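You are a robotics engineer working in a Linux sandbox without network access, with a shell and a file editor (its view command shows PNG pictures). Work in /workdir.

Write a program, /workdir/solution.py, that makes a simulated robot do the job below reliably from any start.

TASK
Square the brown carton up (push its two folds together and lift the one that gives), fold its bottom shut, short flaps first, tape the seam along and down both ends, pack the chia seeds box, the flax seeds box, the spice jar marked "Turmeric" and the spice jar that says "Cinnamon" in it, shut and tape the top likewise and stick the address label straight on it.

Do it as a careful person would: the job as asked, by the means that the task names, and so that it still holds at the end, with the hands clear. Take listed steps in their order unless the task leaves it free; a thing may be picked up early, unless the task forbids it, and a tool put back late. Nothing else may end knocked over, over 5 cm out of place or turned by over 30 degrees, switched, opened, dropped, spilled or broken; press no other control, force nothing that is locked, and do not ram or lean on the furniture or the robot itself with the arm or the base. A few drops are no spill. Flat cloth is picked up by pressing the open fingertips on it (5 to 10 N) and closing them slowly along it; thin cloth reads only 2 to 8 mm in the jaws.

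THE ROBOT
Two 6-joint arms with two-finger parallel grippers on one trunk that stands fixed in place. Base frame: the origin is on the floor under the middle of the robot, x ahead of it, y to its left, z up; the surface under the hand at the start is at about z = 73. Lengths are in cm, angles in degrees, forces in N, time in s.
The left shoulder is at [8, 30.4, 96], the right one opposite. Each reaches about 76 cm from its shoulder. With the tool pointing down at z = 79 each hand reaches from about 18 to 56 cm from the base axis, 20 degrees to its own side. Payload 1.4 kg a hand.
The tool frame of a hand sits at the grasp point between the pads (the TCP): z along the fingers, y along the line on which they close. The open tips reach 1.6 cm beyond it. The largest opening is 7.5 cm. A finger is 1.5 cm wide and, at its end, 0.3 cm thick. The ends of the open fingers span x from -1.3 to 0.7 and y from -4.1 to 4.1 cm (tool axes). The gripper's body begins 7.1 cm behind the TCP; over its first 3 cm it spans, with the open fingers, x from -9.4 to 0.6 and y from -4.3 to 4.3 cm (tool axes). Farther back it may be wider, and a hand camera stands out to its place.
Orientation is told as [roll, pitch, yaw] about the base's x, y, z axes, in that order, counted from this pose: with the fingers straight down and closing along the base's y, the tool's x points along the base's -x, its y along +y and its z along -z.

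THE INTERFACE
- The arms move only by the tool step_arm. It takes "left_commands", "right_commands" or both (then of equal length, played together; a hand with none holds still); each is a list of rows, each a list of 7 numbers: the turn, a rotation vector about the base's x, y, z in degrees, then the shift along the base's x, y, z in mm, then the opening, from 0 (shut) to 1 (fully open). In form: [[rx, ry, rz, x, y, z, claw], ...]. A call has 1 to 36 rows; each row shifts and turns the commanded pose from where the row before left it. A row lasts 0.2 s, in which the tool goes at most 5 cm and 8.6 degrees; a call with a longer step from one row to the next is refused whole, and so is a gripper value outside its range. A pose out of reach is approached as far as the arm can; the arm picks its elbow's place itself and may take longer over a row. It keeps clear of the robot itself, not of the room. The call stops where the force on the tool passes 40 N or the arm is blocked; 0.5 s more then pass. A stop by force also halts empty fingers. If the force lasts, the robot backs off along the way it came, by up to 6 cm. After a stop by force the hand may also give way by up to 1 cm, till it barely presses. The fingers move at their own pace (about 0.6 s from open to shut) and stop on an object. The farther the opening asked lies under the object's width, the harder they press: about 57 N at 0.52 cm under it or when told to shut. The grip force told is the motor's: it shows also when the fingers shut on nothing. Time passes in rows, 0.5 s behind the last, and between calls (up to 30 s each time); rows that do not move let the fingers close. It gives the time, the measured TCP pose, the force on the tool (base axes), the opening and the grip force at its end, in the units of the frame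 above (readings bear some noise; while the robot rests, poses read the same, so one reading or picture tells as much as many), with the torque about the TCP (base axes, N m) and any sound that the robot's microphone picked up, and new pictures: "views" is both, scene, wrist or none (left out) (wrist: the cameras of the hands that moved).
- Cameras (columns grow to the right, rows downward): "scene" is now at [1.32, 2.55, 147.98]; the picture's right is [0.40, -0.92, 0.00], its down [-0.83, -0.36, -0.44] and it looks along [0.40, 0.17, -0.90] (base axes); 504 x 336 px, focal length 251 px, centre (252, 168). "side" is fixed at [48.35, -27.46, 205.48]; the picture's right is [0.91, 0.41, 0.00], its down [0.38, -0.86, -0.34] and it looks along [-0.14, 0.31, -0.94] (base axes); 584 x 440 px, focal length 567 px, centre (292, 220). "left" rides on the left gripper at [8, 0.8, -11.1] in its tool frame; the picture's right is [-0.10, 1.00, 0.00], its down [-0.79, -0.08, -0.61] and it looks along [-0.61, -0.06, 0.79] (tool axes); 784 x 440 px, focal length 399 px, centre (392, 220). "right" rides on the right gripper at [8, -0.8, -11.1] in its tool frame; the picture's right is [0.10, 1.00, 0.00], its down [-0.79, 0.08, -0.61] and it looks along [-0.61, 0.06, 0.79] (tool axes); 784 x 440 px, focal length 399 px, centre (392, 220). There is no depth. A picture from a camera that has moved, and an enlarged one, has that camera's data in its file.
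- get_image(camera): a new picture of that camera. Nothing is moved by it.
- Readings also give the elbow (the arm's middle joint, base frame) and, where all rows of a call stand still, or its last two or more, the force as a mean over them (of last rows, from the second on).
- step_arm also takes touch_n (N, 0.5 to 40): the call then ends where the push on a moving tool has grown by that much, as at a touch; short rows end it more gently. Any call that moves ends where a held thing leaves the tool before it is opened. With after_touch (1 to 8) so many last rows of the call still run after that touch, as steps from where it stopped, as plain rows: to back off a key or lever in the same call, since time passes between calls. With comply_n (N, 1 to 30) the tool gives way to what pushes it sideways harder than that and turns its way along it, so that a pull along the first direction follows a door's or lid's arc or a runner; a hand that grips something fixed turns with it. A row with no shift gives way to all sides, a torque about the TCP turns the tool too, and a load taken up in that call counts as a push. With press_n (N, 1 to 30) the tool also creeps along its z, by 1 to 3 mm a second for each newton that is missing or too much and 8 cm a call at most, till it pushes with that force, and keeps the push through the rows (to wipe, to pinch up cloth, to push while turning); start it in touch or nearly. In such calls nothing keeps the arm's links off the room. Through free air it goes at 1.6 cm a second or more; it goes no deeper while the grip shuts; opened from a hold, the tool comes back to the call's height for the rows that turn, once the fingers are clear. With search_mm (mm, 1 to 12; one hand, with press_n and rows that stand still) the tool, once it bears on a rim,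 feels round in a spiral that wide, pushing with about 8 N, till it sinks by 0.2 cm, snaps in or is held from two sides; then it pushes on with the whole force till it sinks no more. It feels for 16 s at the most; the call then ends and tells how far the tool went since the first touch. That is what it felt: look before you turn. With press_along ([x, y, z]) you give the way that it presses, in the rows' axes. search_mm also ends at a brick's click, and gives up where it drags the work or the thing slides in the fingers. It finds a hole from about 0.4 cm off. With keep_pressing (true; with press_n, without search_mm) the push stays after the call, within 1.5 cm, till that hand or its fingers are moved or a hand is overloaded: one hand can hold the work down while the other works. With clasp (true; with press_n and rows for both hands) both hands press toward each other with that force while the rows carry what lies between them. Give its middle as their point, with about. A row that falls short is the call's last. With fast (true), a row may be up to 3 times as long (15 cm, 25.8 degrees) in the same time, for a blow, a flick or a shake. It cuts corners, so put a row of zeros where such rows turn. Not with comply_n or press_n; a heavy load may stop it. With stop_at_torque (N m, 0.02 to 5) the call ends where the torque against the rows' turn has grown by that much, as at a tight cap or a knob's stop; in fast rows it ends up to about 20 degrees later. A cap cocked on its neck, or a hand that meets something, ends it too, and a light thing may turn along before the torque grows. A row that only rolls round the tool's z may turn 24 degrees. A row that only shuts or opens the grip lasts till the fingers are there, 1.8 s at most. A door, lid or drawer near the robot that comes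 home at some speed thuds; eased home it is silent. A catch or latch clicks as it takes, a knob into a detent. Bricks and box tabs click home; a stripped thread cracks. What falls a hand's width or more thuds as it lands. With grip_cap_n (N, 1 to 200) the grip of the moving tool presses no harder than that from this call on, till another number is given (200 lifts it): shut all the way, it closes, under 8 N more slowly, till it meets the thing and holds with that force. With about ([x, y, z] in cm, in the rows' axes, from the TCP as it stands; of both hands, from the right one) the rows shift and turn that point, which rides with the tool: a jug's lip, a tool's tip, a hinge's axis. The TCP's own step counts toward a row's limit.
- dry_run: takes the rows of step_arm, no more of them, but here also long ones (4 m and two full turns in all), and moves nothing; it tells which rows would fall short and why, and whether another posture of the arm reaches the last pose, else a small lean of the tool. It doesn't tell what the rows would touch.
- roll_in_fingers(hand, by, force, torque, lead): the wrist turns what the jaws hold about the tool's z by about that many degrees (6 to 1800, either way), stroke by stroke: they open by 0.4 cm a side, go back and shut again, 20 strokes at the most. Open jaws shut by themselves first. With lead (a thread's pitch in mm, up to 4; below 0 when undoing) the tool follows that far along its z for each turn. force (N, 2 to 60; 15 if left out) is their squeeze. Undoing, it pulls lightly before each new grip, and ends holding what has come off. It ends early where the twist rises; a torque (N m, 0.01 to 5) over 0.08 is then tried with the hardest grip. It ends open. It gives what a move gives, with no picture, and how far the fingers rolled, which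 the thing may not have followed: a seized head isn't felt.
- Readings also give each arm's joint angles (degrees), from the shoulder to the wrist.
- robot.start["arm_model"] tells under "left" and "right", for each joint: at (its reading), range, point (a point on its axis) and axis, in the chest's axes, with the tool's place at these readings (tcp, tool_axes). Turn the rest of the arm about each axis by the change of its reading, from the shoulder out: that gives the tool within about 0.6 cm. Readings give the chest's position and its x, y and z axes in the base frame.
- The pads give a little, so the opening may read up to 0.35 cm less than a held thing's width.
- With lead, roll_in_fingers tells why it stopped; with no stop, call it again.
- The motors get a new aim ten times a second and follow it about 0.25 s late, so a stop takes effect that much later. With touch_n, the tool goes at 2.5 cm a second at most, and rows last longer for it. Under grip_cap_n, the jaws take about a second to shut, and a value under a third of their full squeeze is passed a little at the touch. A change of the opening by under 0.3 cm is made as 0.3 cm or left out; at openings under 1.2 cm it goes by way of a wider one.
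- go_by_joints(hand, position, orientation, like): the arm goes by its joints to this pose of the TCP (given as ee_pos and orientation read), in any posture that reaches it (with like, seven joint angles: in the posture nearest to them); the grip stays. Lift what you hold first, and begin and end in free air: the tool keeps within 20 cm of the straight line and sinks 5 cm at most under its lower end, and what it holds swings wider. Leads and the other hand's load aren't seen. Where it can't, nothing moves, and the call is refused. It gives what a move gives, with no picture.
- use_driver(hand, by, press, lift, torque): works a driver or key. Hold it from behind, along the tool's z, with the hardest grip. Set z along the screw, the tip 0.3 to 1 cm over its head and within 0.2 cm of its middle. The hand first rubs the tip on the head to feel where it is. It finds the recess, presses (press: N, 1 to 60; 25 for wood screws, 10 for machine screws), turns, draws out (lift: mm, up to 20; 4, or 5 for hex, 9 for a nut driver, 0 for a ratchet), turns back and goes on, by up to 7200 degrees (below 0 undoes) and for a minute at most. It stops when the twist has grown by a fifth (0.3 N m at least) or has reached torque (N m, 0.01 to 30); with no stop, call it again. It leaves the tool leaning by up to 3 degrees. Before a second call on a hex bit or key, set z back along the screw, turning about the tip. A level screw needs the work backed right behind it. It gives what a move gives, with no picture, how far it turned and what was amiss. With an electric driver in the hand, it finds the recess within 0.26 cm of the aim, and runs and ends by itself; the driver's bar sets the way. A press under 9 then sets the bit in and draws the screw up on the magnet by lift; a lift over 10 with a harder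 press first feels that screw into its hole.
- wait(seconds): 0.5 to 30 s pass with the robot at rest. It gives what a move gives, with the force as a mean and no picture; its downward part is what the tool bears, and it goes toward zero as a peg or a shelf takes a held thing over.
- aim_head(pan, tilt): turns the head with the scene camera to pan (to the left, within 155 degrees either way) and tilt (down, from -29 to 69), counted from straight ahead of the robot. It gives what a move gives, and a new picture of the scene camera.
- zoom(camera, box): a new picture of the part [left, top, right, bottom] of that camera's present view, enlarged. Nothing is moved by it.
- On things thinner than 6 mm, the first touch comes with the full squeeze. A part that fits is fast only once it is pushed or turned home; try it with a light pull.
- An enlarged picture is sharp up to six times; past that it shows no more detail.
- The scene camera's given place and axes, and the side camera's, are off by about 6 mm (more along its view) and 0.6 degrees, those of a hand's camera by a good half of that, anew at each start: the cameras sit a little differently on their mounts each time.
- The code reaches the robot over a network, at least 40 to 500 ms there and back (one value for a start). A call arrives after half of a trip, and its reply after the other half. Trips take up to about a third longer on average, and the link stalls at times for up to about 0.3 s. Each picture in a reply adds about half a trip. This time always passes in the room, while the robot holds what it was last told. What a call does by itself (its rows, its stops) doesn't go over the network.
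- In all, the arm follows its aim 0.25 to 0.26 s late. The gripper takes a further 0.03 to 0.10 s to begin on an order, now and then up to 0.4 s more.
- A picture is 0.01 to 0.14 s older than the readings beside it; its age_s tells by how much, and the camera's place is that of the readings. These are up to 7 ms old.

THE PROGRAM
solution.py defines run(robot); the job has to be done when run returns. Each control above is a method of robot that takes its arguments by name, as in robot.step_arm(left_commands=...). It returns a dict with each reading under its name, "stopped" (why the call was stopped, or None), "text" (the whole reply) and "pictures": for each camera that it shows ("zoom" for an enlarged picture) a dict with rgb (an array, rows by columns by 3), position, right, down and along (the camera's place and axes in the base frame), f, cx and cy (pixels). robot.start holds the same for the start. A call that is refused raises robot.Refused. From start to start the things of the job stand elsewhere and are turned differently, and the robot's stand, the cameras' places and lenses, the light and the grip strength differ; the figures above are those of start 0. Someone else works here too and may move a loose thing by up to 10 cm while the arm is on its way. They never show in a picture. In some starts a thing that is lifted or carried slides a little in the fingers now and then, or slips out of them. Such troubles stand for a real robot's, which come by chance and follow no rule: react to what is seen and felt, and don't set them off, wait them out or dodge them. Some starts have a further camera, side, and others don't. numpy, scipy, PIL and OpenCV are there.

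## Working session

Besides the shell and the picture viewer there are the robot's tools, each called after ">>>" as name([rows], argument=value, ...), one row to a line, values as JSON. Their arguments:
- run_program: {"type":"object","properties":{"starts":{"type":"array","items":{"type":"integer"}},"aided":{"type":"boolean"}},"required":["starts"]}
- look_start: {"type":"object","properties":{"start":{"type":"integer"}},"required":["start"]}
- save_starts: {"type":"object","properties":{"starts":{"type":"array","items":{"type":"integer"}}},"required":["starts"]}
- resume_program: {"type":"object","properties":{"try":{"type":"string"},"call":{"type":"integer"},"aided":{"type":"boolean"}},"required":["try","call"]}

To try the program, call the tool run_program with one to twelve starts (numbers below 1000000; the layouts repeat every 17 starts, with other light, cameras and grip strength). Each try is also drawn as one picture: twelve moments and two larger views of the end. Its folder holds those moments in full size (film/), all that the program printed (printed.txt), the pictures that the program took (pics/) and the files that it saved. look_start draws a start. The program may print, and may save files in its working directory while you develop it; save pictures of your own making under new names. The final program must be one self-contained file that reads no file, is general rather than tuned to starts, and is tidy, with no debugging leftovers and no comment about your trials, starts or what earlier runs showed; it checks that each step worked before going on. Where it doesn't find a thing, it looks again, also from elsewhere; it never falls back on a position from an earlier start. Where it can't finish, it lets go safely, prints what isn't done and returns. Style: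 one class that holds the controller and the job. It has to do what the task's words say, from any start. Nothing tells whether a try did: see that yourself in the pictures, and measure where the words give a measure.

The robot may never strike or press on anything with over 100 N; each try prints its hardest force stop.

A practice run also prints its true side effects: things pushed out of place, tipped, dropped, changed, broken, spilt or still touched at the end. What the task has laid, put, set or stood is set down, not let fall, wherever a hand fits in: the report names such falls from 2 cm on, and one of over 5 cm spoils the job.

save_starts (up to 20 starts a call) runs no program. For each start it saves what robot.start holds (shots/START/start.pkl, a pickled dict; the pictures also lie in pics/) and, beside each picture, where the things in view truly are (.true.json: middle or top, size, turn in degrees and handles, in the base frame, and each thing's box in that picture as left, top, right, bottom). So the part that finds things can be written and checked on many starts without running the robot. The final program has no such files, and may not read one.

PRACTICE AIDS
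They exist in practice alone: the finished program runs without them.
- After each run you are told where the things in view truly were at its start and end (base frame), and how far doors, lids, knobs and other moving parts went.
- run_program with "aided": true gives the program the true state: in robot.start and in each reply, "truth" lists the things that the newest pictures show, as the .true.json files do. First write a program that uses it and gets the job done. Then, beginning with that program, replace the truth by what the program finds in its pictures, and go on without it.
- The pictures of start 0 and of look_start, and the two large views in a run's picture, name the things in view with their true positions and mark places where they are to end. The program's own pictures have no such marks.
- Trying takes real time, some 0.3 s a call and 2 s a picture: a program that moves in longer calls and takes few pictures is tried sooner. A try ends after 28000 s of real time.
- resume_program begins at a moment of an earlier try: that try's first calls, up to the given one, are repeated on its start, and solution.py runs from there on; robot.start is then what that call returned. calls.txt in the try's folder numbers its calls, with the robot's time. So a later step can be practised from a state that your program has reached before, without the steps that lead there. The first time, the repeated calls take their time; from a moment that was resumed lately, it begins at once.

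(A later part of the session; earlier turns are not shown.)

>>> run_program(starts=[213,214,215,216,217,218,219,220,221,222,223,224])

```text
start 213: the program ran to its end; ended at 292 s after 126 calls; force stops 0; side effects: none; picture: runs/131_start213/film.png
truly, at the start (base frame, cm): brown carton middle [42.8, -20.7, 73.2], turned -42.0 degrees; chia seeds box middle [34.0, 11.9, 77.2], turned 4.0 degrees; brown carton inside top [40.0, -23.9, 79.8], turned -42.0 degrees; flax seeds box middle [44.7, 11.9, 77.2], turned -5.0 degrees; spice jar middle [34.3, 3.4, 77.0], turned 10.0 degrees; spice jar middle [44.8, 3.4, 77.0], turned -8.0 degrees; address label middle [39.2, 22.0, 81.0], turned 0.0 degrees; lid middle [34.3, 3.4, 79.9], turned 10.0 degrees; brown carton left wall middle [41.0, -19.0, 73.8], turned to 2.0 degrees (shut 90.0, open 0.0); brown carton left bottom flap middle [35.7, -24.8, 73.8], turned to 0.0 degrees (shut 90.0, open 0.0); lid middle [44.8, 3.4, 79.9], turned -8.0 degrees; brown carton left top flap middle [46.2, -13.3, 73.8], turned to 0.0 degrees (shut 90.0, open 0.0); brown carton front bottom flap middle [37.3, -26.7, 73.2], turned to 0.0 degrees (shut 90.0, open 0.0); brown carton front top flap middle [48.3, -14.7, 73.2], turned to 0.0 degrees (shut 90.0, open 0.0); label feeder middle [39.2, 25.8, 77.2], turned 0.0 degrees; brown carton back wall middle [52.4, -29.5, 74.0], turned to 178.0 degrees (shut 90.0, open 0.0)
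truly, at the end (base frame, cm): brown carton middle [42.8, -20.7, 73.2], turned -42.0 degrees; chia seeds box middle [34.0, 11.9, 77.2], turned 4.0 degrees; brown carton inside top [40.0, -23.9, 79.8], turned -42.0 degrees; flax seeds box middle [44.7, 11.9, 77.2], turned -5.0 degrees; spice jar middle [34.3, 3.4, 77.0], turned 10.0 degrees; spice jar middle [44.8, 3.4, 77.0], turned -8.0 degrees; address label middle [39.2, 22.0, 81.0], turned 0.0 degrees; red tape gun middle [43.0, -55.8, 76.4], turned 2.0 degrees; parcel fittings tray middle [43.2, -56.3, 73.4], turned -88.0 degrees; label feeder middle [39.2, 25.8, 77.2], turned 0.0 degrees; brown carton back bottom flap middle [46.9, -35.5, 74.0], turned to 0.0 degrees (shut 90.0, open 0.0); brown carton front bottom flap middle [37.3, -26.7, 73.2], turned to 0.0 degrees (shut 90.0, open 0.0); brown carton left bottom flap middle [35.7, -24.8, 73.8], turned to 0.0 degrees (shut 90.0, open 0.0); brown carton right bottom flap middle [49.0, -36.9, 73.4], turned to -0.0 degrees (shut 90.0, open 0.0)
truly, parts that move: brown carton left wall turns from 90 (shut) to 0 (open) degrees: 2 at the start, 2 to 2 on the way, 2 at the end; brown carton left bottom flap turns from 90 (shut) to 0 (open) degrees: 0 at the start, 0 to 0 on the way, 0 at the end; brown carton left top flap turns from 90 (shut) to 0 (open) degrees: 0 at the start, 0 to 0 on the way, 0 at the end; brown carton front bottom flap turns from 90 (shut) to 0 (open) degrees: 0 at the start, 0 to 0 on the way, 0 at the end; brown carton front top flap turns from 90 (shut) to 0 (open) degrees: 0 at the start, 0 to 0 on the way, 0 at the end; brown carton back wall turns from 90 (shut) to 0 (open) degrees: 178 at the start, 178 to 178 on the way, 178 at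 the end; brown carton back bottom flap turns from 90 (shut) to 0 (open) degrees: 0 at the start, 0 to 0 on the way, 0 at the end; brown carton back top flap turns from 90 (shut) to 0 (open) degrees: 0 at the start, 0 to 0 on the way, 0 at the end
   TROUBLE the carton is no longer where it was
   TROUBLE lost sight of the carton
Gave up: lost sight of the carton. Not done: square the carton up, stand the carton bottom

start 214: the program ran to its end; ended at 1638 s after 636 calls; force stops 0; side effects: none; picture: runs/131_start214/film.png
truly, at the start (base frame, cm): brown carton middle [40.4, -20.5, 73.2], turned -105.0 degrees; chia seeds box middle [41.2, 14.2, 77.2], turned -85.0 degrees; brown carton inside top [36.4, -19.4, 79.8], turned -105.0 degrees; flax seeds box middle [41.4, 3.5, 77.2], turned -94.0 degrees; spice jar middle [32.7, 13.8, 77.0], turned -79.0 degrees; spice jar middle [32.9, 3.3, 77.0], turned -97.0 degrees; address label middle [51.4, 9.2, 81.0], turned -89.0 degrees; lid middle [32.7, 13.8, 79.9], turned -79.0 degrees; lid middle [32.9, 3.3, 79.9], turned -97.0 degrees; brown carton left bottom flap middle [33.6, -16.0, 73.8], turned to 0.0 degrees (shut 90.0, open 0.0); brown carton front bottom flap middle [32.6, -18.3, 73.2], turned to 0.0 degrees (shut 90.0, open 0.0); brown carton back bottom flap middle [29.1, -30.9, 74.0], turned to 0.0 degrees (shut 90.0, open 0.0); brown carton left wall middle [41.1, -18.1, 73.8], turned to 2.0 degrees (shut 90.0, open 0.0); brown carton back wall middle [37.0, -33.0, 74.0], turned to 178.0 degrees (shut 90.0, open 0.0); brown carton left top flap middle [48.6, -20.2, 73.8], turned to 0.0 degrees (shut 90.0, open 0.0); parcel parts tray middle [45.3, 9.1, 73.4], turned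 -89.0 degrees
truly, at the end (base frame, cm): brown carton middle [52.1, -14.4, 78.0], turned -49.0 degrees; chia seeds box middle [50.8, -19.8, 77.4], turned -140.0 degrees; brown carton inside top [47.0, -18.8, 73.8], turned -49.0 degrees; flax seeds box middle [46.8, -14.9, 77.4], turned 40.0 degrees; spice jar middle [46.4, -23.6, 77.2], turned 157.0 degrees; spice jar middle [42.5, -18.4, 77.2], turned -101.0 degrees; address label middle [49.0, -16.6, 83.0], turned -140.0 degrees; red tape gun middle [43.9, -58.1, 76.4], turned 1.0 degrees; parcel fittings tray middle [44.2, -58.4, 73.4], turned -88.0 degrees; brown carton back wall middle [42.0, -23.2, 78.0], turned to 90.5 degrees (shut 90.0, open 0.0); brown carton back top flap middle [44.5, -21.0, 82.8], turned to 90.2 degrees (shut 90.0, open 0.0); lid middle [46.4, -23.6, 80.2], turned 157.0 degrees
truly, parts that move: brown carton left bottom flap turns from 90 (shut) to 0 (open) degrees: 0 at the start, 0 to 109.3 on the way, 89.6 at the end; brown carton front bottom flap turns from 90 (shut) to 0 (open) degrees: 0 at the start, -0.2 to 90.4 on the way, 90 at the end; brown carton back bottom flap turns from 90 (shut) to 0 (open) degrees: 0 at the start, -13.3 to 90.4 on the way, 90 at the end; brown carton left wall turns from 90 (shut) to 0 (open) degrees: 2 at the start, 2 to 135 on the way, 89.5 at the end; brown carton back wall turns from 90 (shut) to 0 (open) degrees: 178 at the start, 45 to 178 on the way, 90.5 at the end; brown carton left top flap turns from 90 (shut) to 0 (open) degrees: 0 at the start, 0 to 100.1 on the way, 89.9 at the end; brown carton front top flap turns from 90 (shut) to 0 (open) degrees: 0 at the start, -10.6 to 90.4 on the way, 90.2 at the end; brown carton back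 top flap turns from 90 (shut) to 0 (open) degrees: 0 at the start, 0 to 90.4 on the way, 90.2 at the end
   TROUBLE the carton is no longer where it was
The carton is packed, taped and labelled.

start 215: the program ran to its end; ended at 1620 s after 588 calls; force stops 0; side effects: none; picture: runs/131_start215/film.png
truly, at the start (base frame, cm): brown carton middle [41.4, -8.6, 73.2], turned -72.0 degrees; chia seeds box middle [46.1, 31.5, 77.2], turned -137.0 degrees; brown carton inside top [37.3, -9.9, 79.8], turned -72.0 degrees; flax seeds box middle [37.8, 24.7, 77.2], turned -146.0 degrees; spice jar middle [40.6, 37.9, 77.0], turned -131.0 degrees; spice jar middle [32.4, 31.3, 77.0], turned -149.0 degrees; address label middle [48.4, 20.3, 81.0], turned -141.0 degrees; brown carton left bottom flap middle [33.2, -8.5, 73.8], turned to 0.0 degrees (shut 90.0, open 0.0); brown carton front bottom flap middle [33.6, -11.1, 73.2], turned to 0.0 degrees (shut 90.0, open 0.0); lid middle [32.4, 31.3, 79.9], turned -149.0 degrees; brown carton left wall middle [40.6, -6.2, 73.8], turned to 2.0 degrees (shut 90.0, open 0.0); lid middle [40.6, 37.9, 79.9], turned -131.0 degrees; brown carton back bottom flap middle [37.5, -23.4, 74.0], turned to 0.0 degrees (shut 90.0, open 0.0); brown carton left top flap middle [48.0, -3.9, 73.8], turned to 0.0 degrees (shut 90.0, open 0.0); brown carton front top flap middle [49.1, -6.1, 73.2], turned to 0.0 degrees (shut 90.0, open 0.0); brown carton back wall middle [45.3, -21.0, 74.0], turned to 178.0 degrees (shut 90.0, open 0.0)
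truly, at the end (base frame, cm): brown carton middle [52.3, -14.7, 78.0], turned -49.0 degrees; chia seeds box middle [51.2, -20.2, 77.4], turned -139.0 degrees; brown carton inside top [47.2, -19.0, 73.8], turned -49.0 degrees; flax seeds box middle [46.8, -15.3, 77.4], turned -140.0 degrees; spice jar middle [47.3, -23.6, 77.2], turned -105.0 degrees; spice jar middle [42.4, -19.0, 77.2], turned -123.0 degrees; address label middle [48.8, -16.8, 83.0], turned -138.0 degrees; red tape gun middle [44.1, -45.7, 76.4], turned 1.0 degrees; parcel fittings tray middle [44.4, -46.3, 73.4], turned -88.0 degrees; brown carton back wall middle [42.2, -23.5, 78.0], turned to 90.5 degrees (shut 90.0, open 0.0); brown carton back top flap middle [44.7, -21.3, 82.8], turned to 90.2 degrees (shut 90.0, open 0.0)
truly, parts that move: brown carton left bottom flap turns from 90 (shut) to 0 (open) degrees: 0 at the start, 0 to 110 on the way, 89.6 at the end; brown carton front bottom flap turns from 90 (shut) to 0 (open) degrees: 0 at the start, -0.4 to 90.4 on the way, 90 at the end; brown carton left wall turns from 90 (shut) to 0 (open) degrees: 2 at the start, 2 to 135 on the way, 89.5 at the end; brown carton back bottom flap turns from 90 (shut) to 0 (open) degrees: 0 at the start, -14 to 90.4 on the way, 90 at the end; brown carton left top flap turns from 90 (shut) to 0 (open) degrees: 0 at the start, 0 to 100 on the way, 89.9 at the end; brown carton front top flap turns from 90 (shut) to 0 (open) degrees: 0 at the start, -9 to 90.4 on the way, 90.2 at the end; brown carton back wall turns from 90 (shut) to 0 (open) degrees: 178 at the start, 45 to 178 on the way, 90.5 at the end; brown carton back top flap turns from 90 (shut) to 0 (open) degrees: 0 at the start, -0.4 to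 90.4 on the way, 90.2 at the end
The carton is packed, taped and labelled.

start 216: the program ran to its end; ended at 1539 s after 580 calls; force stops 0; side effects: none; picture: runs/131_start216/film.png
truly, at the start (base frame, cm): brown carton middle [40.8, -10.3, 73.2], turned 5.0 degrees; chia seeds box middle [40.4, 27.9, 77.2], turned -20.0 degrees; brown carton inside top [41.2, -14.5, 79.8], turned 5.0 degrees; flax seeds box middle [50.2, 23.5, 77.2], turned -29.0 degrees; spice jar middle [37.2, 20.0, 77.0], turned -14.0 degrees; spice jar middle [46.8, 15.8, 77.0], turned -32.0 degrees; address label middle [49.3, 35.0, 81.0], turned -24.0 degrees; brown carton left top flap middle [37.7, -2.8, 73.8], turned to 0.0 degrees (shut 90.0, open 0.0); brown carton left wall middle [38.3, -10.5, 73.8], turned to 2.0 degrees (shut 90.0, open 0.0); brown carton front top flap middle [40.1, -2.2, 73.2], turned to 0.0 degrees (shut 90.0, open 0.0); brown carton left bottom flap middle [39.0, -18.3, 73.8], turned to 0.0 degrees (shut 90.0, open 0.0); brown carton front bottom flap middle [41.5, -18.4, 73.2], turned to 0.0 degrees (shut 90.0, open 0.0); lid middle [37.2, 20.0, 79.9], turned -14.0 degrees; lid middle [46.8, 15.8, 79.9], turned -32.0 degrees; label feeder middle [50.8, 38.5, 77.2], turned -24.0 degrees; brown carton back top flap middle [53.1, -1.1, 74.0], turned to 0.0 degrees (shut 90.0, open 0.0)
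truly, at the end (base frame, cm): brown carton middle [52.3, -14.1, 78.0], turned -48.0 degrees; chia seeds box middle [51.5, -19.5, 77.4], turned 42.0 degrees; brown carton inside top [47.4, -18.6, 73.8], turned -48.0 degrees; flax seeds box middle [47.2, -14.7, 77.4], turned 41.0 degrees; spice jar middle [47.2, -23.6, 77.2], turned 44.0 degrees; spice jar middle [42.8, -18.6, 77.2], turned 14.0 degrees; address label middle [49.1, -16.2, 83.0], turned -137.0 degrees; red tape gun middle [43.2, -47.8, 76.4], turned 4.0 degrees; parcel fittings tray middle [43.1, -47.3, 73.4], turned -87.0 degrees; label feeder middle [50.8, 38.4, 77.2], turned -24.0 degrees; brown carton back wall middle [42.5, -23.2, 78.0], turned to 90.4 degrees (shut 90.0, open 0.0)
truly, parts that move: brown carton left top flap turns from 90 (shut) to 0 (open) degrees: 0 at the start, 0 to 99.9 on the way, 89.9 at the end; brown carton left wall turns from 90 (shut) to 0 (open) degrees: 2 at the start, 2 to 135 on the way, 89.6 at the end; brown carton front top flap turns from 90 (shut) to 0 (open) degrees: 0 at the start, -10.7 to 90.4 on the way, 90.2 at the end; brown carton left bottom flap turns from 90 (shut) to 0 (open) degrees: 0 at the start, 0 to 107.7 on the way, 89.6 at the end; brown carton front bottom flap turns from 90 (shut) to 0 (open) degrees: 0 at the start, -1.5 to 90.4 on the way, 90 at the end; brown carton back top flap turns from 90 (shut) to 0 (open) degrees: 0 at the start, 0 to 90.4 on the way, 90.2 at the end; brown carton back wall turns from 90 (shut) to 0 (open) degrees: 178 at the start, 45 to 178 on the way, 90.4 at the end; brown carton back bottom flap turns from 90 (shut) to 0 (open) degrees: 0 at the start, -13.2 to 90.4 on the way, 90 at the end
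The carton is packed, taped and labelled.

start 217: the program ran to its end; ended at 1655 s after 564 calls; force stops 0; side effects: none; picture: runs/131_start217/film.png
truly, at the start (base frame, cm): brown carton middle [51.3, -6.9, 73.2], turned -70.0 degrees; chia seeds box middle [55.8, 38.9, 77.2], turned -172.0 degrees; brown carton inside top [47.3, -8.3, 79.8], turned -70.0 degrees; flax seeds box middle [45.1, 38.1, 77.2], turned 179.0 degrees; spice jar middle [55.0, 47.3, 77.0], turned -166.0 degrees; spice jar middle [44.5, 46.6, 77.0], turned 176.0 degrees; address label middle [51.3, 28.4, 81.0], turned -176.0 degrees; lid middle [44.5, 46.6, 79.9], turned 176.0 degrees; brown carton left bottom flap middle [43.1, -7.1, 73.8], turned to 0.0 degrees (shut 90.0, open 0.0); brown carton front bottom flap middle [43.6, -9.6, 73.2], turned to 0.0 degrees (shut 90.0, open 0.0); brown carton left wall middle [50.4, -4.5, 73.8], turned to 2.0 degrees (shut 90.0, open 0.0); lid middle [55.0, 47.3, 79.9], turned -166.0 degrees; brown carton back bottom flap middle [48.0, -21.8, 74.0], turned to 0.0 degrees (shut 90.0, open 0.0); brown carton left top flap middle [57.7, -1.9, 73.8], turned to 0.0 degrees (shut 90.0, open 0.0); brown carton front top flap middle [58.9, -4.1, 73.2], turned to 0.0 degrees (shut 90.0, open 0.0); brown carton back wall middle [55.6, -19.1, 74.0], turned to 178.0 degrees (shut 90.0, open 0.0)
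truly, at the end (base frame, cm): brown carton middle [52.5, -13.9, 78.0], turned -48.0 degrees; chia seeds box middle [51.9, -19.2, 77.4], turned -140.0 degrees; brown carton inside top [47.5, -18.3, 73.8], turned -48.0 degrees; flax seeds box middle [47.3, -14.1, 77.4], turned -138.0 degrees; spice jar middle [47.8, -22.7, 77.2], turned -139.0 degrees; spice jar middle [43.0, -17.9, 77.2], turned 175.0 degrees; address label middle [49.6, -16.3, 83.0], turned -135.0 degrees; parcel fittings tray middle [49.2, -45.0, 73.4], turned -86.0 degrees; red tape gun middle [49.3, -44.4, 76.4], turned 4.0 degrees; brown carton back wall middle [42.6, -22.9, 78.0], turned to 90.4 degrees (shut 90.0, open 0.0)
truly, parts that move: brown carton left bottom flap turns from 90 (shut) to 0 (open) degrees: 0 at the start, 0 to 109 on the way, 89.6 at the end; brown carton front bottom flap turns from 90 (shut) to 0 (open) degrees: 0 at the start, -1.8 to 90.4 on the way, 90 at the end; brown carton left wall turns from 90 (shut) to 0 (open) degrees: 2 at the start, 2 to 135 on the way, 89.6 at the end; brown carton back bottom flap turns from 90 (shut) to 0 (open) degrees: 0 at the start, -13.5 to 90.4 on the way, 90 at the end; brown carton left top flap turns from 90 (shut) to 0 (open) degrees: 0 at the start, 0 to 100.3 on the way, 89.9 at the end; brown carton front top flap turns from 90 (shut) to 0 (open) degrees: 0 at the start, -11.5 to 90.4 on the way, 90.2 at the end; brown carton back wall turns from 90 (shut) to 0 (open) degrees: 178 at the start, 45 to 178 on the way, 90.4 at the end; brown carton back top flap turns from 90 (shut) to 0 (open) degrees: 0 at the start, 0 to 90.4 on the way, 90.2 at the end
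The carton is packed, taped and labelled.

start 218: the program ran to its end; ended at 1696 s after 618 calls; force stops 0; side effects: none; picture: runs/131_start218/film.png
truly, at the start (base frame, cm): brown carton middle [39.9, -26.1, 73.2], turned -88.0 degrees; chia seeds box middle [42.0, 12.3, 77.2], turned -93.0 degrees; brown carton inside top [35.7, -26.2, 79.9], turned -88.0 degrees; flax seeds box middle [40.7, 1.6, 77.2], turned -102.0 degrees; spice jar middle [33.5, 13.1, 77.0], turned -87.0 degrees; spice jar middle [32.2, 2.7, 77.0], turned -105.0 degrees; address label middle [51.4, 5.8, 81.0], turned -97.0 degrees; brown carton left bottom flap middle [32.1, -23.8, 73.8], turned to 0.0 degrees (shut 90.0, open 0.0); lid middle [32.2, 2.7, 79.9], turned -105.0 degrees; brown carton front bottom flap middle [31.8, -26.3, 73.2], turned to -0.0 degrees (shut 90.0, open 0.0); brown carton left wall middle [39.8, -23.6, 73.8], turned to 2.0 degrees (shut 90.0, open 0.0); lid middle [33.5, 13.1, 79.9], turned -87.0 degrees; brown carton left top flap middle [47.6, -23.3, 73.8], turned to 0.0 degrees (shut 90.0, open 0.0); brown carton back bottom flap middle [32.2, -39.3, 74.0], turned to 0.0 degrees (shut 90.0, open 0.0); brown carton front top flap middle [48.1, -25.8, 73.2], turned to -0.0 degrees (shut 90.0, open 0.0); brown carton back wall middle [40.3, -39.1, 74.0], turned to 178.0 degrees (shut 90.0, open 0.0)
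truly, at the end (base frame, cm): brown carton middle [51.0, -15.8, 78.0], turned -50.0 degrees; chia seeds box middle [50.1, -20.9, 77.4], turned -140.0 degrees; brown carton inside top [45.9, -20.1, 73.8], turned -50.0 degrees; flax seeds box middle [45.8, -16.3, 77.4], turned 39.0 degrees; spice jar middle [45.2, -24.9, 77.2], turned -16.0 degrees; spice jar middle [41.1, -19.9, 77.2], turned -110.0 degrees; address label middle [48.1, -17.8, 83.0], turned -140.0 degrees; red tape gun middle [42.9, -62.0, 76.4], turned 2.0 degrees; parcel fittings tray middle [43.2, -61.9, 73.4], turned -89.0 degrees; brown carton back wall middle [40.9, -24.5, 78.0], turned to 90.4 degrees (shut 90.0, open 0.0); brown carton back top flap middle [43.4, -22.3, 82.8], turned to 90.2 degrees (shut 90.0, open 0.0); lid middle [45.2, -24.9, 80.2], turned -16.0 degrees
truly, parts that move: brown carton left bottom flap turns from 90 (shut) to 0 (open) degrees: 0 at the start, -0.9 to 108.6 on the way, 89.6 at the end; brown carton front bottom flap turns from 90 (shut) to 0 (open) degrees: -0 at the start, -1.7 to 90.4 on the way, 90 at the end; brown carton left wall turns from 90 (shut) to 0 (open) degrees: 2 at the start, 2 to 135 on the way, 89.6 at the end; brown carton left top flap turns from 90 (shut) to 0 (open) degrees: 0 at the start, 0 to 100.1 on the way, 89.9 at the end; brown carton back bottom flap turns from 90 (shut) to 0 (open) degrees: 0 at the start, -13.9 to 90.4 on the way, 90 at the end; brown carton front top flap turns from 90 (shut) to 0 (open) degrees: -0 at the start, -14.2 to 90.4 on the way, 90.3 at the end; brown carton back wall turns from 90 (shut) to 0 (open) degrees: 178 at the start, 45 to 178 on the way, 90.4 at the end; brown carton back top flap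 turns from 90 (shut) to 0 (open) degrees: 0 at the start, -1.7 to 90.4 on the way, 90.2 at the end
   TROUBLE something is in the way of the left hand
The carton is packed, taped and labelled.

start 219: the program ran to its end; ended at 1745 s after 661 calls; force stops 0; side effects: none; picture: runs/131_start219/film.png
truly, at the start (base frame, cm): brown carton middle [51.7, -17.8, 73.2], turned -101.0 degrees; chia seeds box middle [50.8, 9.1, 77.2], turned 46.0 degrees; brown carton inside top [47.6, -17.0, 79.8], turned -101.0 degrees; flax seeds box middle [58.8, 16.2, 77.2], turned 37.0 degrees; spice jar middle [56.6, 2.9, 77.0], turned 52.0 degrees; spice jar middle [64.4, 9.9, 77.0], turned 34.0 degrees; address label middle [47.9, 20.1, 81.0], turned 42.0 degrees; brown carton front bottom flap middle [43.7, -16.3, 73.2], turned to 0.0 degrees (shut 90.0, open 0.0); brown carton left bottom flap middle [44.6, -13.9, 73.8], turned to 0.0 degrees (shut 90.0, open 0.0); brown carton back bottom flap middle [41.2, -29.0, 74.0], turned to 0.0 degrees (shut 90.0, open 0.0); brown carton left wall middle [52.2, -15.4, 73.8], turned to 2.0 degrees (shut 90.0, open 0.0); brown carton back wall middle [49.2, -30.6, 74.0], turned to 178.0 degrees (shut 90.0, open 0.0); brown carton left top flap middle [59.8, -16.9, 73.8], turned to 0.0 degrees (shut 90.0, open 0.0); brown carton front top flap middle [59.7, -19.4, 73.2], turned to 0.0 degrees (shut 90.0, open 0.0); lid middle [56.6, 2.9, 79.9], turned 52.0 degrees; brown carton back top flap middle [57.2, -32.2, 74.0], turned to 0.0 degrees (shut 90.0, open 0.0)
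truly, at the end (base frame, cm): brown carton middle [50.0, -14.8, 78.0], turned -49.0 degrees; chia seeds box middle [49.0, -19.8, 77.4], turned -139.0 degrees; flax seeds box middle [45.7, -16.1, 77.3], turned 42.0 degrees; spice jar middle [44.7, -23.7, 77.2], turned -10.0 degrees; spice jar middle [40.3, -18.4, 77.2], turned -73.0 degrees; address label middle [47.4, -17.5, 83.0], turned 40.0 degrees; parcel fittings tray middle [53.3, -56.9, 73.4], turned -88.0 degrees; red tape gun middle [53.2, -56.7, 76.4], turned 2.0 degrees; brown carton back wall middle [40.0, -23.7, 78.0], turned to 90.3 degrees (shut 90.0, open 0.0); brown carton back top flap middle [42.5, -21.5, 82.8], turned to 90.2 degrees (shut 90.0, open 0.0); lid middle [44.7, -23.7, 80.2], turned -10.0 degrees
truly, parts that move: brown carton front bottom flap turns from 90 (shut) to 0 (open) degrees: 0 at the start, -0.7 to 90.4 on the way, 90 at the end; brown carton left bottom flap turns from 90 (shut) to 0 (open) degrees: 0 at the start, -0.1 to 108.3 on the way, 89.6 at the end; brown carton back bottom flap turns from 90 (shut) to 0 (open) degrees: 0 at the start, -12.8 to 90.4 on the way, 90 at the end; brown carton left wall turns from 90 (shut) to 0 (open) degrees: 2 at the start, 2 to 135 on the way, 89.7 at the end; brown carton back wall turns from 90 (shut) to 0 (open) degrees: 178 at the start, 45 to 178 on the way, 90.3 at the end; brown carton left top flap turns from 90 (shut) to 0 (open) degrees: 0 at the start, 0 to 99 on the way, 89.9 at the end; brown carton front top flap turns from 90 (shut) to 0 (open) degrees: 0 at the start, -10.2 to 90.4 on the way, 90.2 at the end; brown carton back top flap turns from 90 (shut) to 0 (open) degrees: 0 at the start, -0.1 to 90.4 on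 the way, 90.2 at the end
The carton is packed, taped and labelled.

start 220: the program ran to its end; ended at 1618 s after 569 calls; force stops 0; side effects: none; picture: runs/131_start220/film.png
truly, at the start (base frame, cm): brown carton middle [45.8, -10.5, 73.2], turned -88.0 degrees; chia seeds box middle [38.1, 24.2, 77.2], turned -19.0 degrees; brown carton inside top [41.5, -10.6, 79.8], turned -88.0 degrees; flax seeds box middle [47.9, 20.0, 77.2], turned -28.0 degrees; spice jar middle [34.9, 16.4, 77.0], turned -13.0 degrees; spice jar middle [44.5, 12.2, 77.0], turned -31.0 degrees; address label middle [46.9, 31.4, 81.0], turned -23.0 degrees; lid middle [34.9, 16.4, 79.9], turned -13.0 degrees; lid middle [44.5, 12.2, 79.9], turned -31.0 degrees; brown carton left bottom flap middle [37.9, -8.2, 73.8], turned to 0.0 degrees (shut 90.0, open 0.0); brown carton front bottom flap middle [37.6, -10.7, 73.2], turned to 0.0 degrees (shut 90.0, open 0.0); parcel parts tray middle [44.5, 25.8, 73.4], turned -23.0 degrees; label feeder middle [48.4, 34.9, 77.2], turned -23.0 degrees; brown carton left wall middle [45.7, -7.9, 73.8], turned to 2.0 degrees (shut 90.0, open 0.0); brown carton back bottom flap middle [38.0, -23.7, 74.0], turned to 0.0 degrees (shut 90.0, open 0.0); brown carton back wall middle [46.2, -23.4, 74.0], turned to 178.0 degrees (shut 90.0, open 0.0)
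truly, at the end (base frame, cm): brown carton middle [52.2, -14.0, 78.0], turned -48.0 degrees; chia seeds box middle [51.3, -19.4, 77.4], turned 43.0 degrees; brown carton inside top [47.3, -18.5, 73.8], turned -48.0 degrees; flax seeds box middle [46.9, -14.6, 77.4], turned 42.0 degrees; spice jar middle [47.4, -23.5, 77.2], turned 59.0 degrees; spice jar middle [43.5, -19.5, 77.1], turned 42.0 degrees; address label middle [49.4, -16.1, 83.0], turned -137.0 degrees; red tape gun middle [44.3, -46.4, 76.4], turned -8.0 degrees; parcel fittings tray middle [44.3, -46.9, 73.4], turned -98.0 degrees; label feeder middle [48.4, 34.9, 77.2], turned -23.0 degrees; brown carton back wall middle [42.4, -23.1, 78.0], turned to 90.4 degrees (shut 90.0, open 0.0); brown carton back top flap middle [44.8, -20.9, 82.8], turned to 90.2 degrees (shut 90.0, open 0.0)
truly, parts that move: brown carton left bottom flap turns from 90 (shut) to 0 (open) degrees: 0 at the start, -0.5 to 107.7 on the way, 89.6 at the end; brown carton front bottom flap turns from 90 (shut) to 0 (open) degrees: 0 at the start, -0.1 to 90.4 on the way, 90 at the end; brown carton left wall turns from 90 (shut) to 0 (open) degrees: 2 at the start, 2 to 91.6 on the way, 89.6 at the end; brown carton back bottom flap turns from 90 (shut) to 0 (open) degrees: 0 at the start, -14 to 90.4 on the way, 90 at the end; brown carton back wall turns from 90 (shut) to 0 (open) degrees: 178 at the start, 45 to 178 on the way, 90.4 at the end; brown carton left top flap turns from 90 (shut) to 0 (open) degrees: 0 at the start, 0 to 99.9 on the way, 89.9 at the end; brown carton front top flap turns from 90 (shut) to 0 (open) degrees: 0 at the start, -12.3 to 90.4 on the way, 90.2 at the end; brown carton right bottom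 flap turns from 90 (shut) to 0 (open) degrees: -0 at the start, -0.5 to 108.7 on the way, 89.6 at the end
   TROUBLE an arm was stopped: stopped in row 6 (right hand): the held thing left the tool
The carton is packed, taped and labelled.

start 221: the program ran to its end; ended at 1514 s after 601 calls; force stops 0; side effects: none; picture: runs/131_start221/film.png
truly, at the start (base frame, cm): brown carton middle [33.4, -1.2, 73.2], turned -84.0 degrees; chia seeds box middle [35.5, 38.8, 77.2], turned -134.0 degrees; brown carton inside top [29.2, -1.6, 79.8], turned -84.0 degrees; flax seeds box middle [27.5, 31.7, 77.2], turned -143.0 degrees; spice jar middle [29.7, 45.1, 77.0], turned -128.0 degrees; spice jar middle [21.9, 38.1, 77.0], turned -146.0 degrees; address label middle [38.4, 27.8, 81.0], turned -138.0 degrees; lid middle [21.9, 38.1, 79.9], turned -146.0 degrees; lid middle [29.7, 45.1, 79.9], turned -128.0 degrees; brown carton left bottom flap middle [25.4, 0.6, 73.8], turned to 0.0 degrees (shut 90.0, open 0.0); brown carton left wall middle [33.1, 1.3, 73.8], turned to 2.0 degrees (shut 90.0, open 0.0); brown carton front bottom flap middle [25.3, -2.0, 73.2], turned to 0.0 degrees (shut 90.0, open 0.0); parcel parts tray middle [34.3, 32.4, 73.4], turned -138.0 degrees; label feeder middle [40.9, 25.0, 77.2], turned -138.0 degrees; brown carton left top flap middle [40.8, 2.1, 73.8], turned to 0.0 degrees (shut 90.0, open 0.0); brown carton front top flap middle [41.5, -0.4, 73.2], turned to 0.0 degrees (shut 90.0, open 0.0)
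truly, at the end (base frame, cm): brown carton middle [51.6, -13.0, 78.0], turned -49.0 degrees; chia seeds box middle [50.4, -18.5, 77.4], turned -139.0 degrees; brown carton inside top [46.6, -17.4, 73.8], turned -49.0 degrees; flax seeds box middle [46.4, -13.5, 77.4], turned -140.0 degrees; spice jar middle [42.1, -17.0, 77.2], turned -102.0 degrees; address label middle [48.7, -15.3, 83.0], turned -139.0 degrees; red tape gun middle [32.7, -42.4, 76.4], turned 1.0 degrees; parcel fittings tray middle [33.0, -42.7, 73.4], turned -89.0 degrees; parcel parts tray middle [34.3, 32.4, 73.4], turned -138.0 degrees; label feeder middle [40.9, 25.0, 77.2], turned -138.0 degrees
truly, parts that move: brown carton left bottom flap turns from 90 (shut) to 0 (open) degrees: 0 at the start, 0 to 102.9 on the way, 89.6 at the end; brown carton left wall turns from 90 (shut) to 0 (open) degrees: 2 at the start, 2 to 91.6 on the way, 89.3 at the end; brown carton front bottom flap turns from 90 (shut) to 0 (open) degrees: 0 at the start, -2.3 to 90.4 on the way, 90 at the end; brown carton left top flap turns from 90 (shut) to 0 (open) degrees: 0 at the start, 0 to 99.9 on the way, 89.9 at the end; brown carton front top flap turns from 90 (shut) to 0 (open) degrees: 0 at the start, -10.5 to 90.4 on the way, 90.2 at the end; brown carton back bottom flap turns from 90 (shut) to 0 (open) degrees: 0 at the start, -13.4 to 90.4 on the way, 90 at the end; brown carton back wall turns from 90 (shut) to 0 (open) degrees: 178 at the start, 45 to 178 on the way, 90.7 at the end; brown carton back top flap turns from 90 (shut) to 0 (open) degrees: 0 at the start, -0.4 to 90.4 on the way, 90.2 at the end
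The carton is packed, taped and labelled.

start 222: the program ran to its end; ended at 476 s after 201 calls; force stops 0; side effects: none; picture: runs/131_start222/film.png
truly, at the start (base frame, cm): brown carton middle [40.9, -8.2, 73.2], turned -102.0 degrees; chia seeds box middle [47.4, 16.7, 77.2], turned 97.0 degrees; brown carton inside top [36.8, -7.4, 79.8], turned -102.0 degrees; flax seeds box middle [46.8, 27.3, 77.2], turned 88.0 degrees; spice jar middle [55.9, 17.3, 77.0], turned 103.0 degrees; spice jar middle [55.3, 27.8, 77.0], turned 85.0 degrees; address label middle [37.0, 21.3, 81.0], turned 93.0 degrees; brown carton left bottom flap middle [33.8, -4.2, 73.8], turned to 0.0 degrees (shut 90.0, open 0.0); brown carton front bottom flap middle [32.9, -6.6, 73.2], turned to 0.0 degrees (shut 90.0, open 0.0); brown carton left wall middle [41.4, -5.8, 73.8], turned to 2.0 degrees (shut 90.0, open 0.0); brown carton back bottom flap middle [30.3, -19.3, 74.0], turned to 0.0 degrees (shut 90.0, open 0.0); brown carton back wall middle [38.3, -20.9, 74.0], turned to 178.0 degrees (shut 90.0, open 0.0); brown carton left top flap middle [49.0, -7.3, 73.8], turned to 0.0 degrees (shut 90.0, open 0.0); label feeder middle [33.2, 21.1, 77.2], turned 93.0 degrees; brown carton front top flap middle [48.9, -9.8, 73.2], turned to 0.0 degrees (shut 90.0, open 0.0); brown carton back top flap middle [46.3, -22.6, 74.0], turned to 0.0 degrees (shut 90.0, open 0.0)
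truly, at the end (base frame, cm): brown carton middle [33.2, -16.1, 84.4], turned -85.0 degrees; chia seeds box middle [47.4, 16.7, 77.2], turned 97.0 degrees; brown carton inside top [39.8, -15.5, 88.6], turned -85.0 degrees; flax seeds box middle [46.8, 27.3, 77.2], turned 88.0 degrees; spice jar middle [55.9, 17.3, 77.0], turned 103.0 degrees; spice jar middle [55.3, 27.8, 77.0], turned 85.0 degrees; address label middle [37.0, 21.3, 81.0], turned 93.0 degrees; red tape gun middle [44.1, -48.7, 76.4], turned 11.0 degrees; parcel fittings tray middle [44.3, -49.2, 73.4], turned -79.0 degrees; brown carton right bottom flap middle [40.6, -25.0, 92.1], turned to -0.0 degrees (shut 90.0, open 0.0); brown carton right wall middle [40.6, -25.0, 84.4], turned to 87.2 degrees (shut 90.0, open 0.0); brown carton front bottom flap middle [33.2, -16.1, 92.5], turned to -0.0 degrees (shut 90.0, open 0.0); brown carton right top flap middle [40.6, -25.0, 76.7], turned to 0.0 degrees (shut 90.0, open 0.0); label feeder middle [33.2, 21.1, 77.2], turned 93.0 degrees
truly, parts that move: brown carton left bottom flap turns from 90 (shut) to 0 (open) degrees: 0 at the start, 0 to 0.5 on the way, 0.5 at the end; brown carton front bottom flap turns from 90 (shut) to 0 (open) degrees: 0 at the start, 0 to 0.3 on the way, -0 at the end; brown carton left wall turns from 90 (shut) to 0 (open) degrees: 2 at the start, 2 to 91.7 on the way, 87.2 at the end; brown carton back bottom flap turns from 90 (shut) to 0 (open) degrees: 0 at the start, -12.3 to 0.9 on the way, 0.9 at the end; brown carton back wall turns from 90 (shut) to 0 (open) degrees: 178 at the start, 45 to 178 on the way, 92.8 at the end; brown carton left top flap turns from 90 (shut) to 0 (open) degrees: 0 at the start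, 0 to 0 on the way, 0 at the end; brown carton front top flap turns from 90 (shut) to 0 (open) degrees: 0 at the start, 0 to 0 on the way, 0 at the end; brown carton back top flap turns from 90 (shut) to 0 (open) degrees: 0 at the start, 0 to 0 on the way, 0 at the end
   TROUBLE lost sight of the carton
Gave up: lost sight of the carton. Not done: stand the carton bottom up, fold the short bo

start 223: the program ran to its end; ended at 1582 s after 559 calls; force stops 0; side effects: none; picture: runs/131_start223/film.png
truly, at the start (base frame, cm): brown carton middle [40.4, -9.9, 73.2], turned -94.0 degrees; chia seeds box middle [32.5, 17.2, 77.2], turned 21.0 degrees; brown carton inside top [36.2, -9.7, 79.8], turned -94.0 degrees; flax seeds box middle [42.7, 20.4, 77.2], turned 12.0 degrees; spice jar middle [35.2, 9.1, 77.0], turned 27.0 degrees; spice jar middle [45.2, 12.2, 77.0], turned 9.0 degrees; address label middle [34.5, 28.4, 81.0], turned 17.0 degrees; lid middle [35.2, 9.1, 79.9], turned 27.0 degrees; brown carton left bottom flap middle [32.8, -6.9, 73.8], turned to 0.0 degrees (shut 90.0, open 0.0); brown carton front bottom flap middle [32.2, -9.4, 73.2], turned to 0.0 degrees (shut 90.0, open 0.0); lid middle [45.2, 12.2, 79.9], turned 9.0 degrees; label feeder middle [33.3, 32.0, 77.2], turned 17.0 degrees; brown carton left wall middle [40.5, -7.4, 73.8], turned to 2.0 degrees (shut 90.0, open 0.0); parcel parts tray middle [36.3, 22.6, 73.4], turned 17.0 degrees; brown carton back bottom flap middle [31.4, -22.4, 74.0], turned to 0.0 degrees (shut 90.0, open 0.0); brown carton back wall middle [39.5, -22.9, 74.0], turned to 178.0 degrees (shut 90.0, open 0.0)
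truly, at the end (base frame, cm): brown carton middle [51.2, -14.3, 78.0], turned -48.0 degrees; chia seeds box middle [50.1, -19.3, 77.4], turned 42.0 degrees; brown carton inside top [46.2, -18.8, 73.8], turned -48.0 degrees; flax seeds box middle [45.7, -15.1, 77.4], turned 41.0 degrees; spice jar middle [46.0, -23.7, 77.2], turned 99.0 degrees; spice jar middle [41.5, -18.2, 77.2], turned 69.0 degrees; address label middle [48.1, -16.7, 83.0], turned -136.0 degrees; red tape gun middle [38.0, -45.5, 76.4], turned -4.0 degrees; parcel fittings tray middle [37.9, -45.6, 73.4], turned -93.0 degrees; label feeder middle [33.3, 32.0, 77.2], turned 17.0 degrees; brown carton back wall middle [41.3, -23.2, 78.0], turned to 90.2 degrees (shut 90.0, open 0.0); brown carton back top flap middle [43.7, -21.0, 82.8], turned to 90.2 degrees (shut 90.0, open 0.0); lid middle [46.0, -23.7, 80.2], turned 99.0 degrees
truly, parts that move: brown carton left bottom flap turns from 90 (shut) to 0 (open) degrees: 0 at the start, -0.1 to 110.9 on the way, 89.6 at the end; brown carton front bottom flap turns from 90 (shut) to 0 (open) degrees: 0 at the start, -1.5 to 90.4 on the way, 90 at the end; brown carton left wall turns from 90 (shut) to 0 (open) degrees: 2 at the start, 2 to 91.7 on the way, 89.8 at the end; brown carton back bottom flap turns from 90 (shut) to 0 (open) degrees: 0 at the start, -12.9 to 90.4 on the way, 90 at the end; brown carton back wall turns from 90 (shut) to 0 (open) degrees: 178 at the start, 45 to 178 on the way, 90.2 at the end; brown carton left top flap turns from 90 (shut) to 0 (open) degrees: 0 at the start, 0 to 100.1 on the way, 89.9 at the end; brown carton front top flap turns from 90 (shut) to 0 (open) degrees: 0 at the start, -13.1 to 90.4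 on the way, 90.2 at the end; brown carton back top flap turns from 90 (shut) to 0 (open) degrees: 0 at the start, 0 to 90.4 on the way, 90.2 at the end
The carton is packed, taped and labelled.

start 224: the program ran to its end; ended at 1652 s after 589 calls; force stops 0; side effects: none; picture: runs/131_start224/film.png
truly, at the start (base frame, cm): brown carton middle [47.2, -14.4, 73.2], turned -86.0 degrees; chia seeds box middle [43.1, 16.8, 77.2], turned -76.0 degrees; brown carton inside top [43.0, -14.6, 79.8], turned -86.0 degrees; flax seeds box middle [45.0, 6.3, 77.2], turned -85.0 degrees; spice jar middle [34.7, 15.1, 77.0], turned -70.0 degrees; spice jar middle [36.6, 4.8, 77.0], turned -88.0 degrees; address label middle [53.9, 13.5, 81.0], turned -80.0 degrees; lid middle [36.6, 4.8, 79.9], turned -88.0 degrees; brown carton left bottom flap middle [39.4, -12.3, 73.8], turned to 0.0 degrees (shut 90.0, open 0.0); brown carton front bottom flap middle [39.1, -14.9, 73.2], turned to 0.0 degrees (shut 90.0, open 0.0); brown carton back bottom flap middle [39.9, -27.8, 74.0], turned to 0.0 degrees (shut 90.0, open 0.0); brown carton left wall middle [47.1, -11.9, 73.8], turned to 2.0 degrees (shut 90.0, open 0.0); brown carton back wall middle [48.0, -27.3, 74.0], turned to 178.0 degrees (shut 90.0, open 0.0); lid middle [34.7, 15.1, 79.9], turned -70.0 degrees; brown carton left top flap middle [54.8, -11.4, 73.8], turned to 0.0 degrees (shut 90.0, open 0.0); brown carton front top flap middle [55.4, -13.9, 73.2], turned to 0.0 degrees (shut 90.0, open 0.0)
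truly, at the end (base frame, cm): brown carton middle [51.3, -15.3, 78.0], turned -49.0 degrees; chia seeds box middle [50.1, -21.0, 77.4], turned 39.0 degrees; brown carton inside top [46.3, -19.7, 73.8], turned -49.0 degrees; flax seeds box middle [46.7, -16.9, 77.3], turned 42.0 degrees; spice jar middle [45.7, -24.4, 77.2], turned -27.0 degrees; spice jar middle [41.3, -18.7, 77.2], turned -92.0 degrees; address label middle [48.4, -17.4, 83.0], turned -139.0 degrees; parcel fittings tray middle [48.9, -50.4, 73.4], turned -89.0 degrees; red tape gun middle [48.9, -49.7, 76.4], turned 1.0 degrees; brown carton back wall middle [41.3, -24.2, 78.0], turned to 90.4 degrees (shut 90.0, open 0.0); brown carton back top flap middle [43.8, -22.0, 82.8], turned to 90.2 degrees (shut 90.0, open 0.0); lid middle [45.7, -24.4, 80.2], turned -27.0 degrees
truly, parts that move: brown carton left bottom flap turns from 90 (shut) to 0 (open) degrees: 0 at the start, 0 to 105.9 on the way, 89.6 at the end; brown carton front bottom flap turns from 90 (shut) to 0 (open) degrees: 0 at the start, 0 to 90.4 on the way, 90 at the end; brown carton back bottom flap turns from 90 (shut) to 0 (open) degrees: 0 at the start, -13.3 to 90.4 on the way, 90 at the end; brown carton left wall turns from 90 (shut) to 0 (open) degrees: 2 at the start, 2 to 128.2 on the way, 89.6 at the end; brown carton back wall turns from 90 (shut) to 0 (open) degrees: 178 at the start, 45 to 178 on the way, 90.4 at the end; brown carton left top flap turns from 90 (shut) to 0 (open) degrees: 0 at the start, 0 to 97.1 on the way, 89.8 at the end; brown carton front top flap turns from 90 (shut) to 0 (open) degrees: 0 at the start, -11.2 to 90.4 on the way, 90.2 at the end; brown carton right bottom flap turns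 from 90 (shut) to 0 (open) degrees: -0 at the start, -0.9 to 104.2 on the way, 89.7 at the end
The carton is packed, taped and labelled.
```

```bash
cd /workdir; rm -rf src_131; cp -r src src_131; for s in 213 222; do echo == $s; cut -c1-150 runs/131_start$s/log.txt | grep -v -e found -e "  cal" | head -24; ls runs/131_start$s/pics | grep png | tail -22 | tr '\n' ' '; ls runs/131_start$s/*.pkl; done; echo == 214; grep -B8 -A12 TROUBLE runs/131_start214/log.txt | grep -v found | cut -c1-150; echo == 218;  grep -B8 -A16 TROUBLE runs/131_start218/log.txt | grep -v found | cut -c1-150
```

```text
== 213
[66] 00looktablover t=163 real=211 cpu=29
   confirm carton 0.34 740
   overlap 0.16650647
[69] in ['square_up', 'align_carton', 'drag_carton', 'slide_carton', 'confirm_carton']
   TROUBLE the carton is no longer where it was
  SEARCH q=0.68 at [ 43.2 -20.   79.8] yaw -42.2 skew 2 up [ 0.  0. -0.  0.] [82]  
   TROUBLE lost sight of the carton
  SEARCH q=0.68 at [ 43.3 -20.   79.8] yaw -42.2 skew 2 up [ 0. -0.  0.  0.] [96]  
   TROUBLE lost sight of the carton
  SEARCH q=0.69 at [ 43.2 -20.   79.8] yaw -42.3 skew 2 up [ 0.  0. -0. -0.] [109]  
   TROUBLE lost sight of the carton
  SEARCH q=0.64 at [ 43.2 -20.   79.8] yaw -42.2 skew 2 up [-0.  0.  0. -0.] [122]  
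   TROUBLE lost sight of the carton
Gave up: lost sight of the carton. Not done: square the carton up, stand the carton bottom up, fold the short bottom flaps, fold the long bottom flaps
120_zoom.png 125_zoom.png 126_zoom.png 127_zoom.png 128_zoom.png 129_zoom.png 130_zoom.png 131_zoom.png 132_zoom.png 133_zoom.png 134_zoom.png 139_zoom.png 140_zoom.png 141_zoom.png 142_zoom.png 143_zoom.png 144_zoom.png 145_zoom.png 146_zoom.png 147_zoom.png 148_zoom.png 153_zoom.png runs/131_start213/end.pkl
runs/131_start213/st_0066_00looktablover.pkl
== 222
[66] 00looktablover t=150 real=182 cpu=28
   confirm carton 0.44 557
   overlap 0.43486512
   confirm carton 0.49 307
   overlap 0.3364351
   stepped off left [1.07 1.07 1.06 1.09 1.02 0.99 0.49]
   stepped off right [1.25 0.15]
  m q=0.88 at [47.6 -9.3 79.8] yaw -95.9 skew 19 up [ 0. -0. -0. -0.] [106]  
  SEARCH q=1.04 at [47.6 -9.3 79.8] yaw -95.9 skew 18 up [-0. -0. -0. -0.] [110]  
   bend to 134
   confirm carton 0.40 752
   overlap 0.22791731
  m q=1.06 at [47.6 -9.3 79.8] yaw -95.2 skew 92 up [ 0. -0. -0. -0.] [124]  
  SEARCH q=1.16 at [47.7 -8.9 79.8] yaw -95.1 skew 90 up [-0. -0.  0. -0.] [128]  
[128] 01squaup t=336 real=331 cpu=51
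   confirm carton 0.37 709
   overlap 0.7513172
  m q=0.64 at [ 40.1 -15.6  84.3] yaw -85.8 skew 88 up [ 0. -1.  0.  0.] [141]  
  SEARCH q=0.53 at [ 42.7 -14.   84.3] yaw 0.5 skew 91 up [90. 90. -5. 90.] [145]  
[145] in ['set_upright', 'check_carton', 'find_carton']
   TROUBLE lost sight of the carton
  SEARCH q=0.53 at [ 42.7 -13.9  84.3] yaw 0.6 skew 91 up [90. 90. -4. 90.] [158]  
   TROUBLE lost sight of the carton
  SEARCH q=0.54 at [ 42.7 -14.   84.3] yaw 0.5 skew 91 up [90. 90. -5. 90.] [171]  
206_zoom.png 210_zoom.png 211_zoom.png 212_zoom.png 213_zoom.png 214_zoom.png 215_zoom.png 216_zoom.png 218_zoom.png 219_zoom.png 220_zoom.png 224_zoom.png 225_zoom.png 226_zoom.png 227_zoom.png 228_zoom.png 229_zoom.png 230_zoom.png 231_zoom.png 232_zoom.png 233_zoom.png 238_zoom.png runs/131_start222/end.pkl
runs/131_start222/st_0066_00looktablover.pkl
runs/131_start222/st_0128_01squaup.pkl
== 214
  SEARCH q=1.16 at [ 40.5 -15.5  84.3] yaw -85.8 skew 88 up [ 0. -2.  1.  1.] [138]  
[138] 02stanbottup t=362 real=337 cpu=47
   confirm carton 0.33 920
   overlap 0.75818276
  m q=1.06 at [ 40.4 -15.3  84.3] yaw -85.8 skew 89 up [-0. 23. -1.  1.] [152]  
   confirm carton 0.35 634
   overlap 0.08495668
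[157] in ['shut_short_flaps', 'tuck_short_flap', 'turn_flap', 'take_flap', 'confirm_carton']
   TROUBLE the carton is no longer where it was
  SEARCH q=1.20 at [ 40.4 -15.2  84.3] yaw -85.1 skew 88 up [-0. 23.  1.  1.] [170]  
   confirm carton 0.33 726
   overlap 0.17938602
  m q=1.09 at [ 40.4 -15.2  84.3] yaw -84.4 skew 87 up [ 2. 23. -3. 29.] [183]  
   confirm carton 0.32 876
   overlap 0.7173903
  m q=1.14 at [ 40.4 -15.1  84.3] yaw -84.5 skew 87 up [ 2. 63. -5. 66.] [195]  
[195] 03foldshorbottflap t=523 real=477 cpu=69
   confirm carton 0.34 617
   overlap 0.5204713
  m q=0.93 at [ 47.5 -18.4  84.3] yaw -47.5 skew 87 up [ 2. 64. -2. 65.] [208]  
  SEARCH q=1.08 at [ 47.5 -18.4  84.3] yaw -47.2 skew 87 up [ 2. 64. -1. 63.] [212]  
   confirm carton 0.30 669
   overlap 0.23777942
[219] in ['shut_long_flaps', 'fold_long_flap', 'turn_flap', 'take_flap', 'confirm_carton']
   TROUBLE the carton is no longer where it was
  SEARCH q=1.10 at [ 47.4 -18.3  84.3] yaw -47.0 skew 87 up [-0. 64. -1. 61.] [234]  
   confirm carton 0.30 667
   overlap 0.24402677
  m q=0.85 at [ 47.6 -18.5  84.3] yaw -47.7 skew 87 up [ 1. 89. 42. 89.] [251]  
  SEARCH q=1.08 at [ 47.5 -18.4  84.3] yaw -47.5 skew 87 up [ 0. 88. 42. 88.] [255]  
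   confirm carton 0.37 528
   overlap 0.5341008
== 218
   down [ 0.04  0.02 -0.2 ]
  m q=1.12 at [ 34.3 -16.2  78.2] yaw -100.8 skew 90 up [ 1. -3. -3.  1.] [361]  
   packed [-3.03  2.29] -0.95 0.60
[362] 09packflaxseedbox t=1018 real=858 cpu=67
   turmeric jar True left 0.30 [-0.17 -0.   -0.98] [ 30.38 -19.2   73.71]
   check [ 0.28 -0.11  0.07] 0.42 232.73
   width 3.83 [-0.13  0.05 -0.1 ]
[378] in ['pack', 'carry_goods', 'steer']
   TROUBLE something is in the way of the left hand
  SEARCH q=1.13 at [ 33.9 -16.   78.2] yaw -101.4 skew 90 up [-2. -2. -2.  1.] [397]  
   turmeric jar True left 0.19 [-0.17 -0.   -0.98] [ 29.96 -18.95  73.71]
   check [ 0.26 -0.16 -0.06] 0.42 232.82
   width 3.83 [-0.12  0.06 -0.24]
   down [-0.13  0.33 -0.18]
  m q=1.11 at [ 33.8 -15.9  78.2] yaw -101.5 skew 90 up [-2. -2. -3.  1.] [418]  
[418] 10packturmjar t=1140 real=975 cpu=84
   cinnamon jar True right 0.52 [-0.17 -0.   -0.98] [ 31.04 -12.15  73.7 ]
   check [ 0.38 -0.13  0.1 ] 0.38 257.51
   width 3.83 [0.04 0.04 0.02]
   down [ 0.1   0.06 -0.  ]
  m q=1.10 at [ 33.8 -15.9  78.2] yaw -101.6 skew 90 up [-1. -3. -3.  1.] [441]  
[441] 11packcinnjar t=1194 real=1020 cpu=86
```

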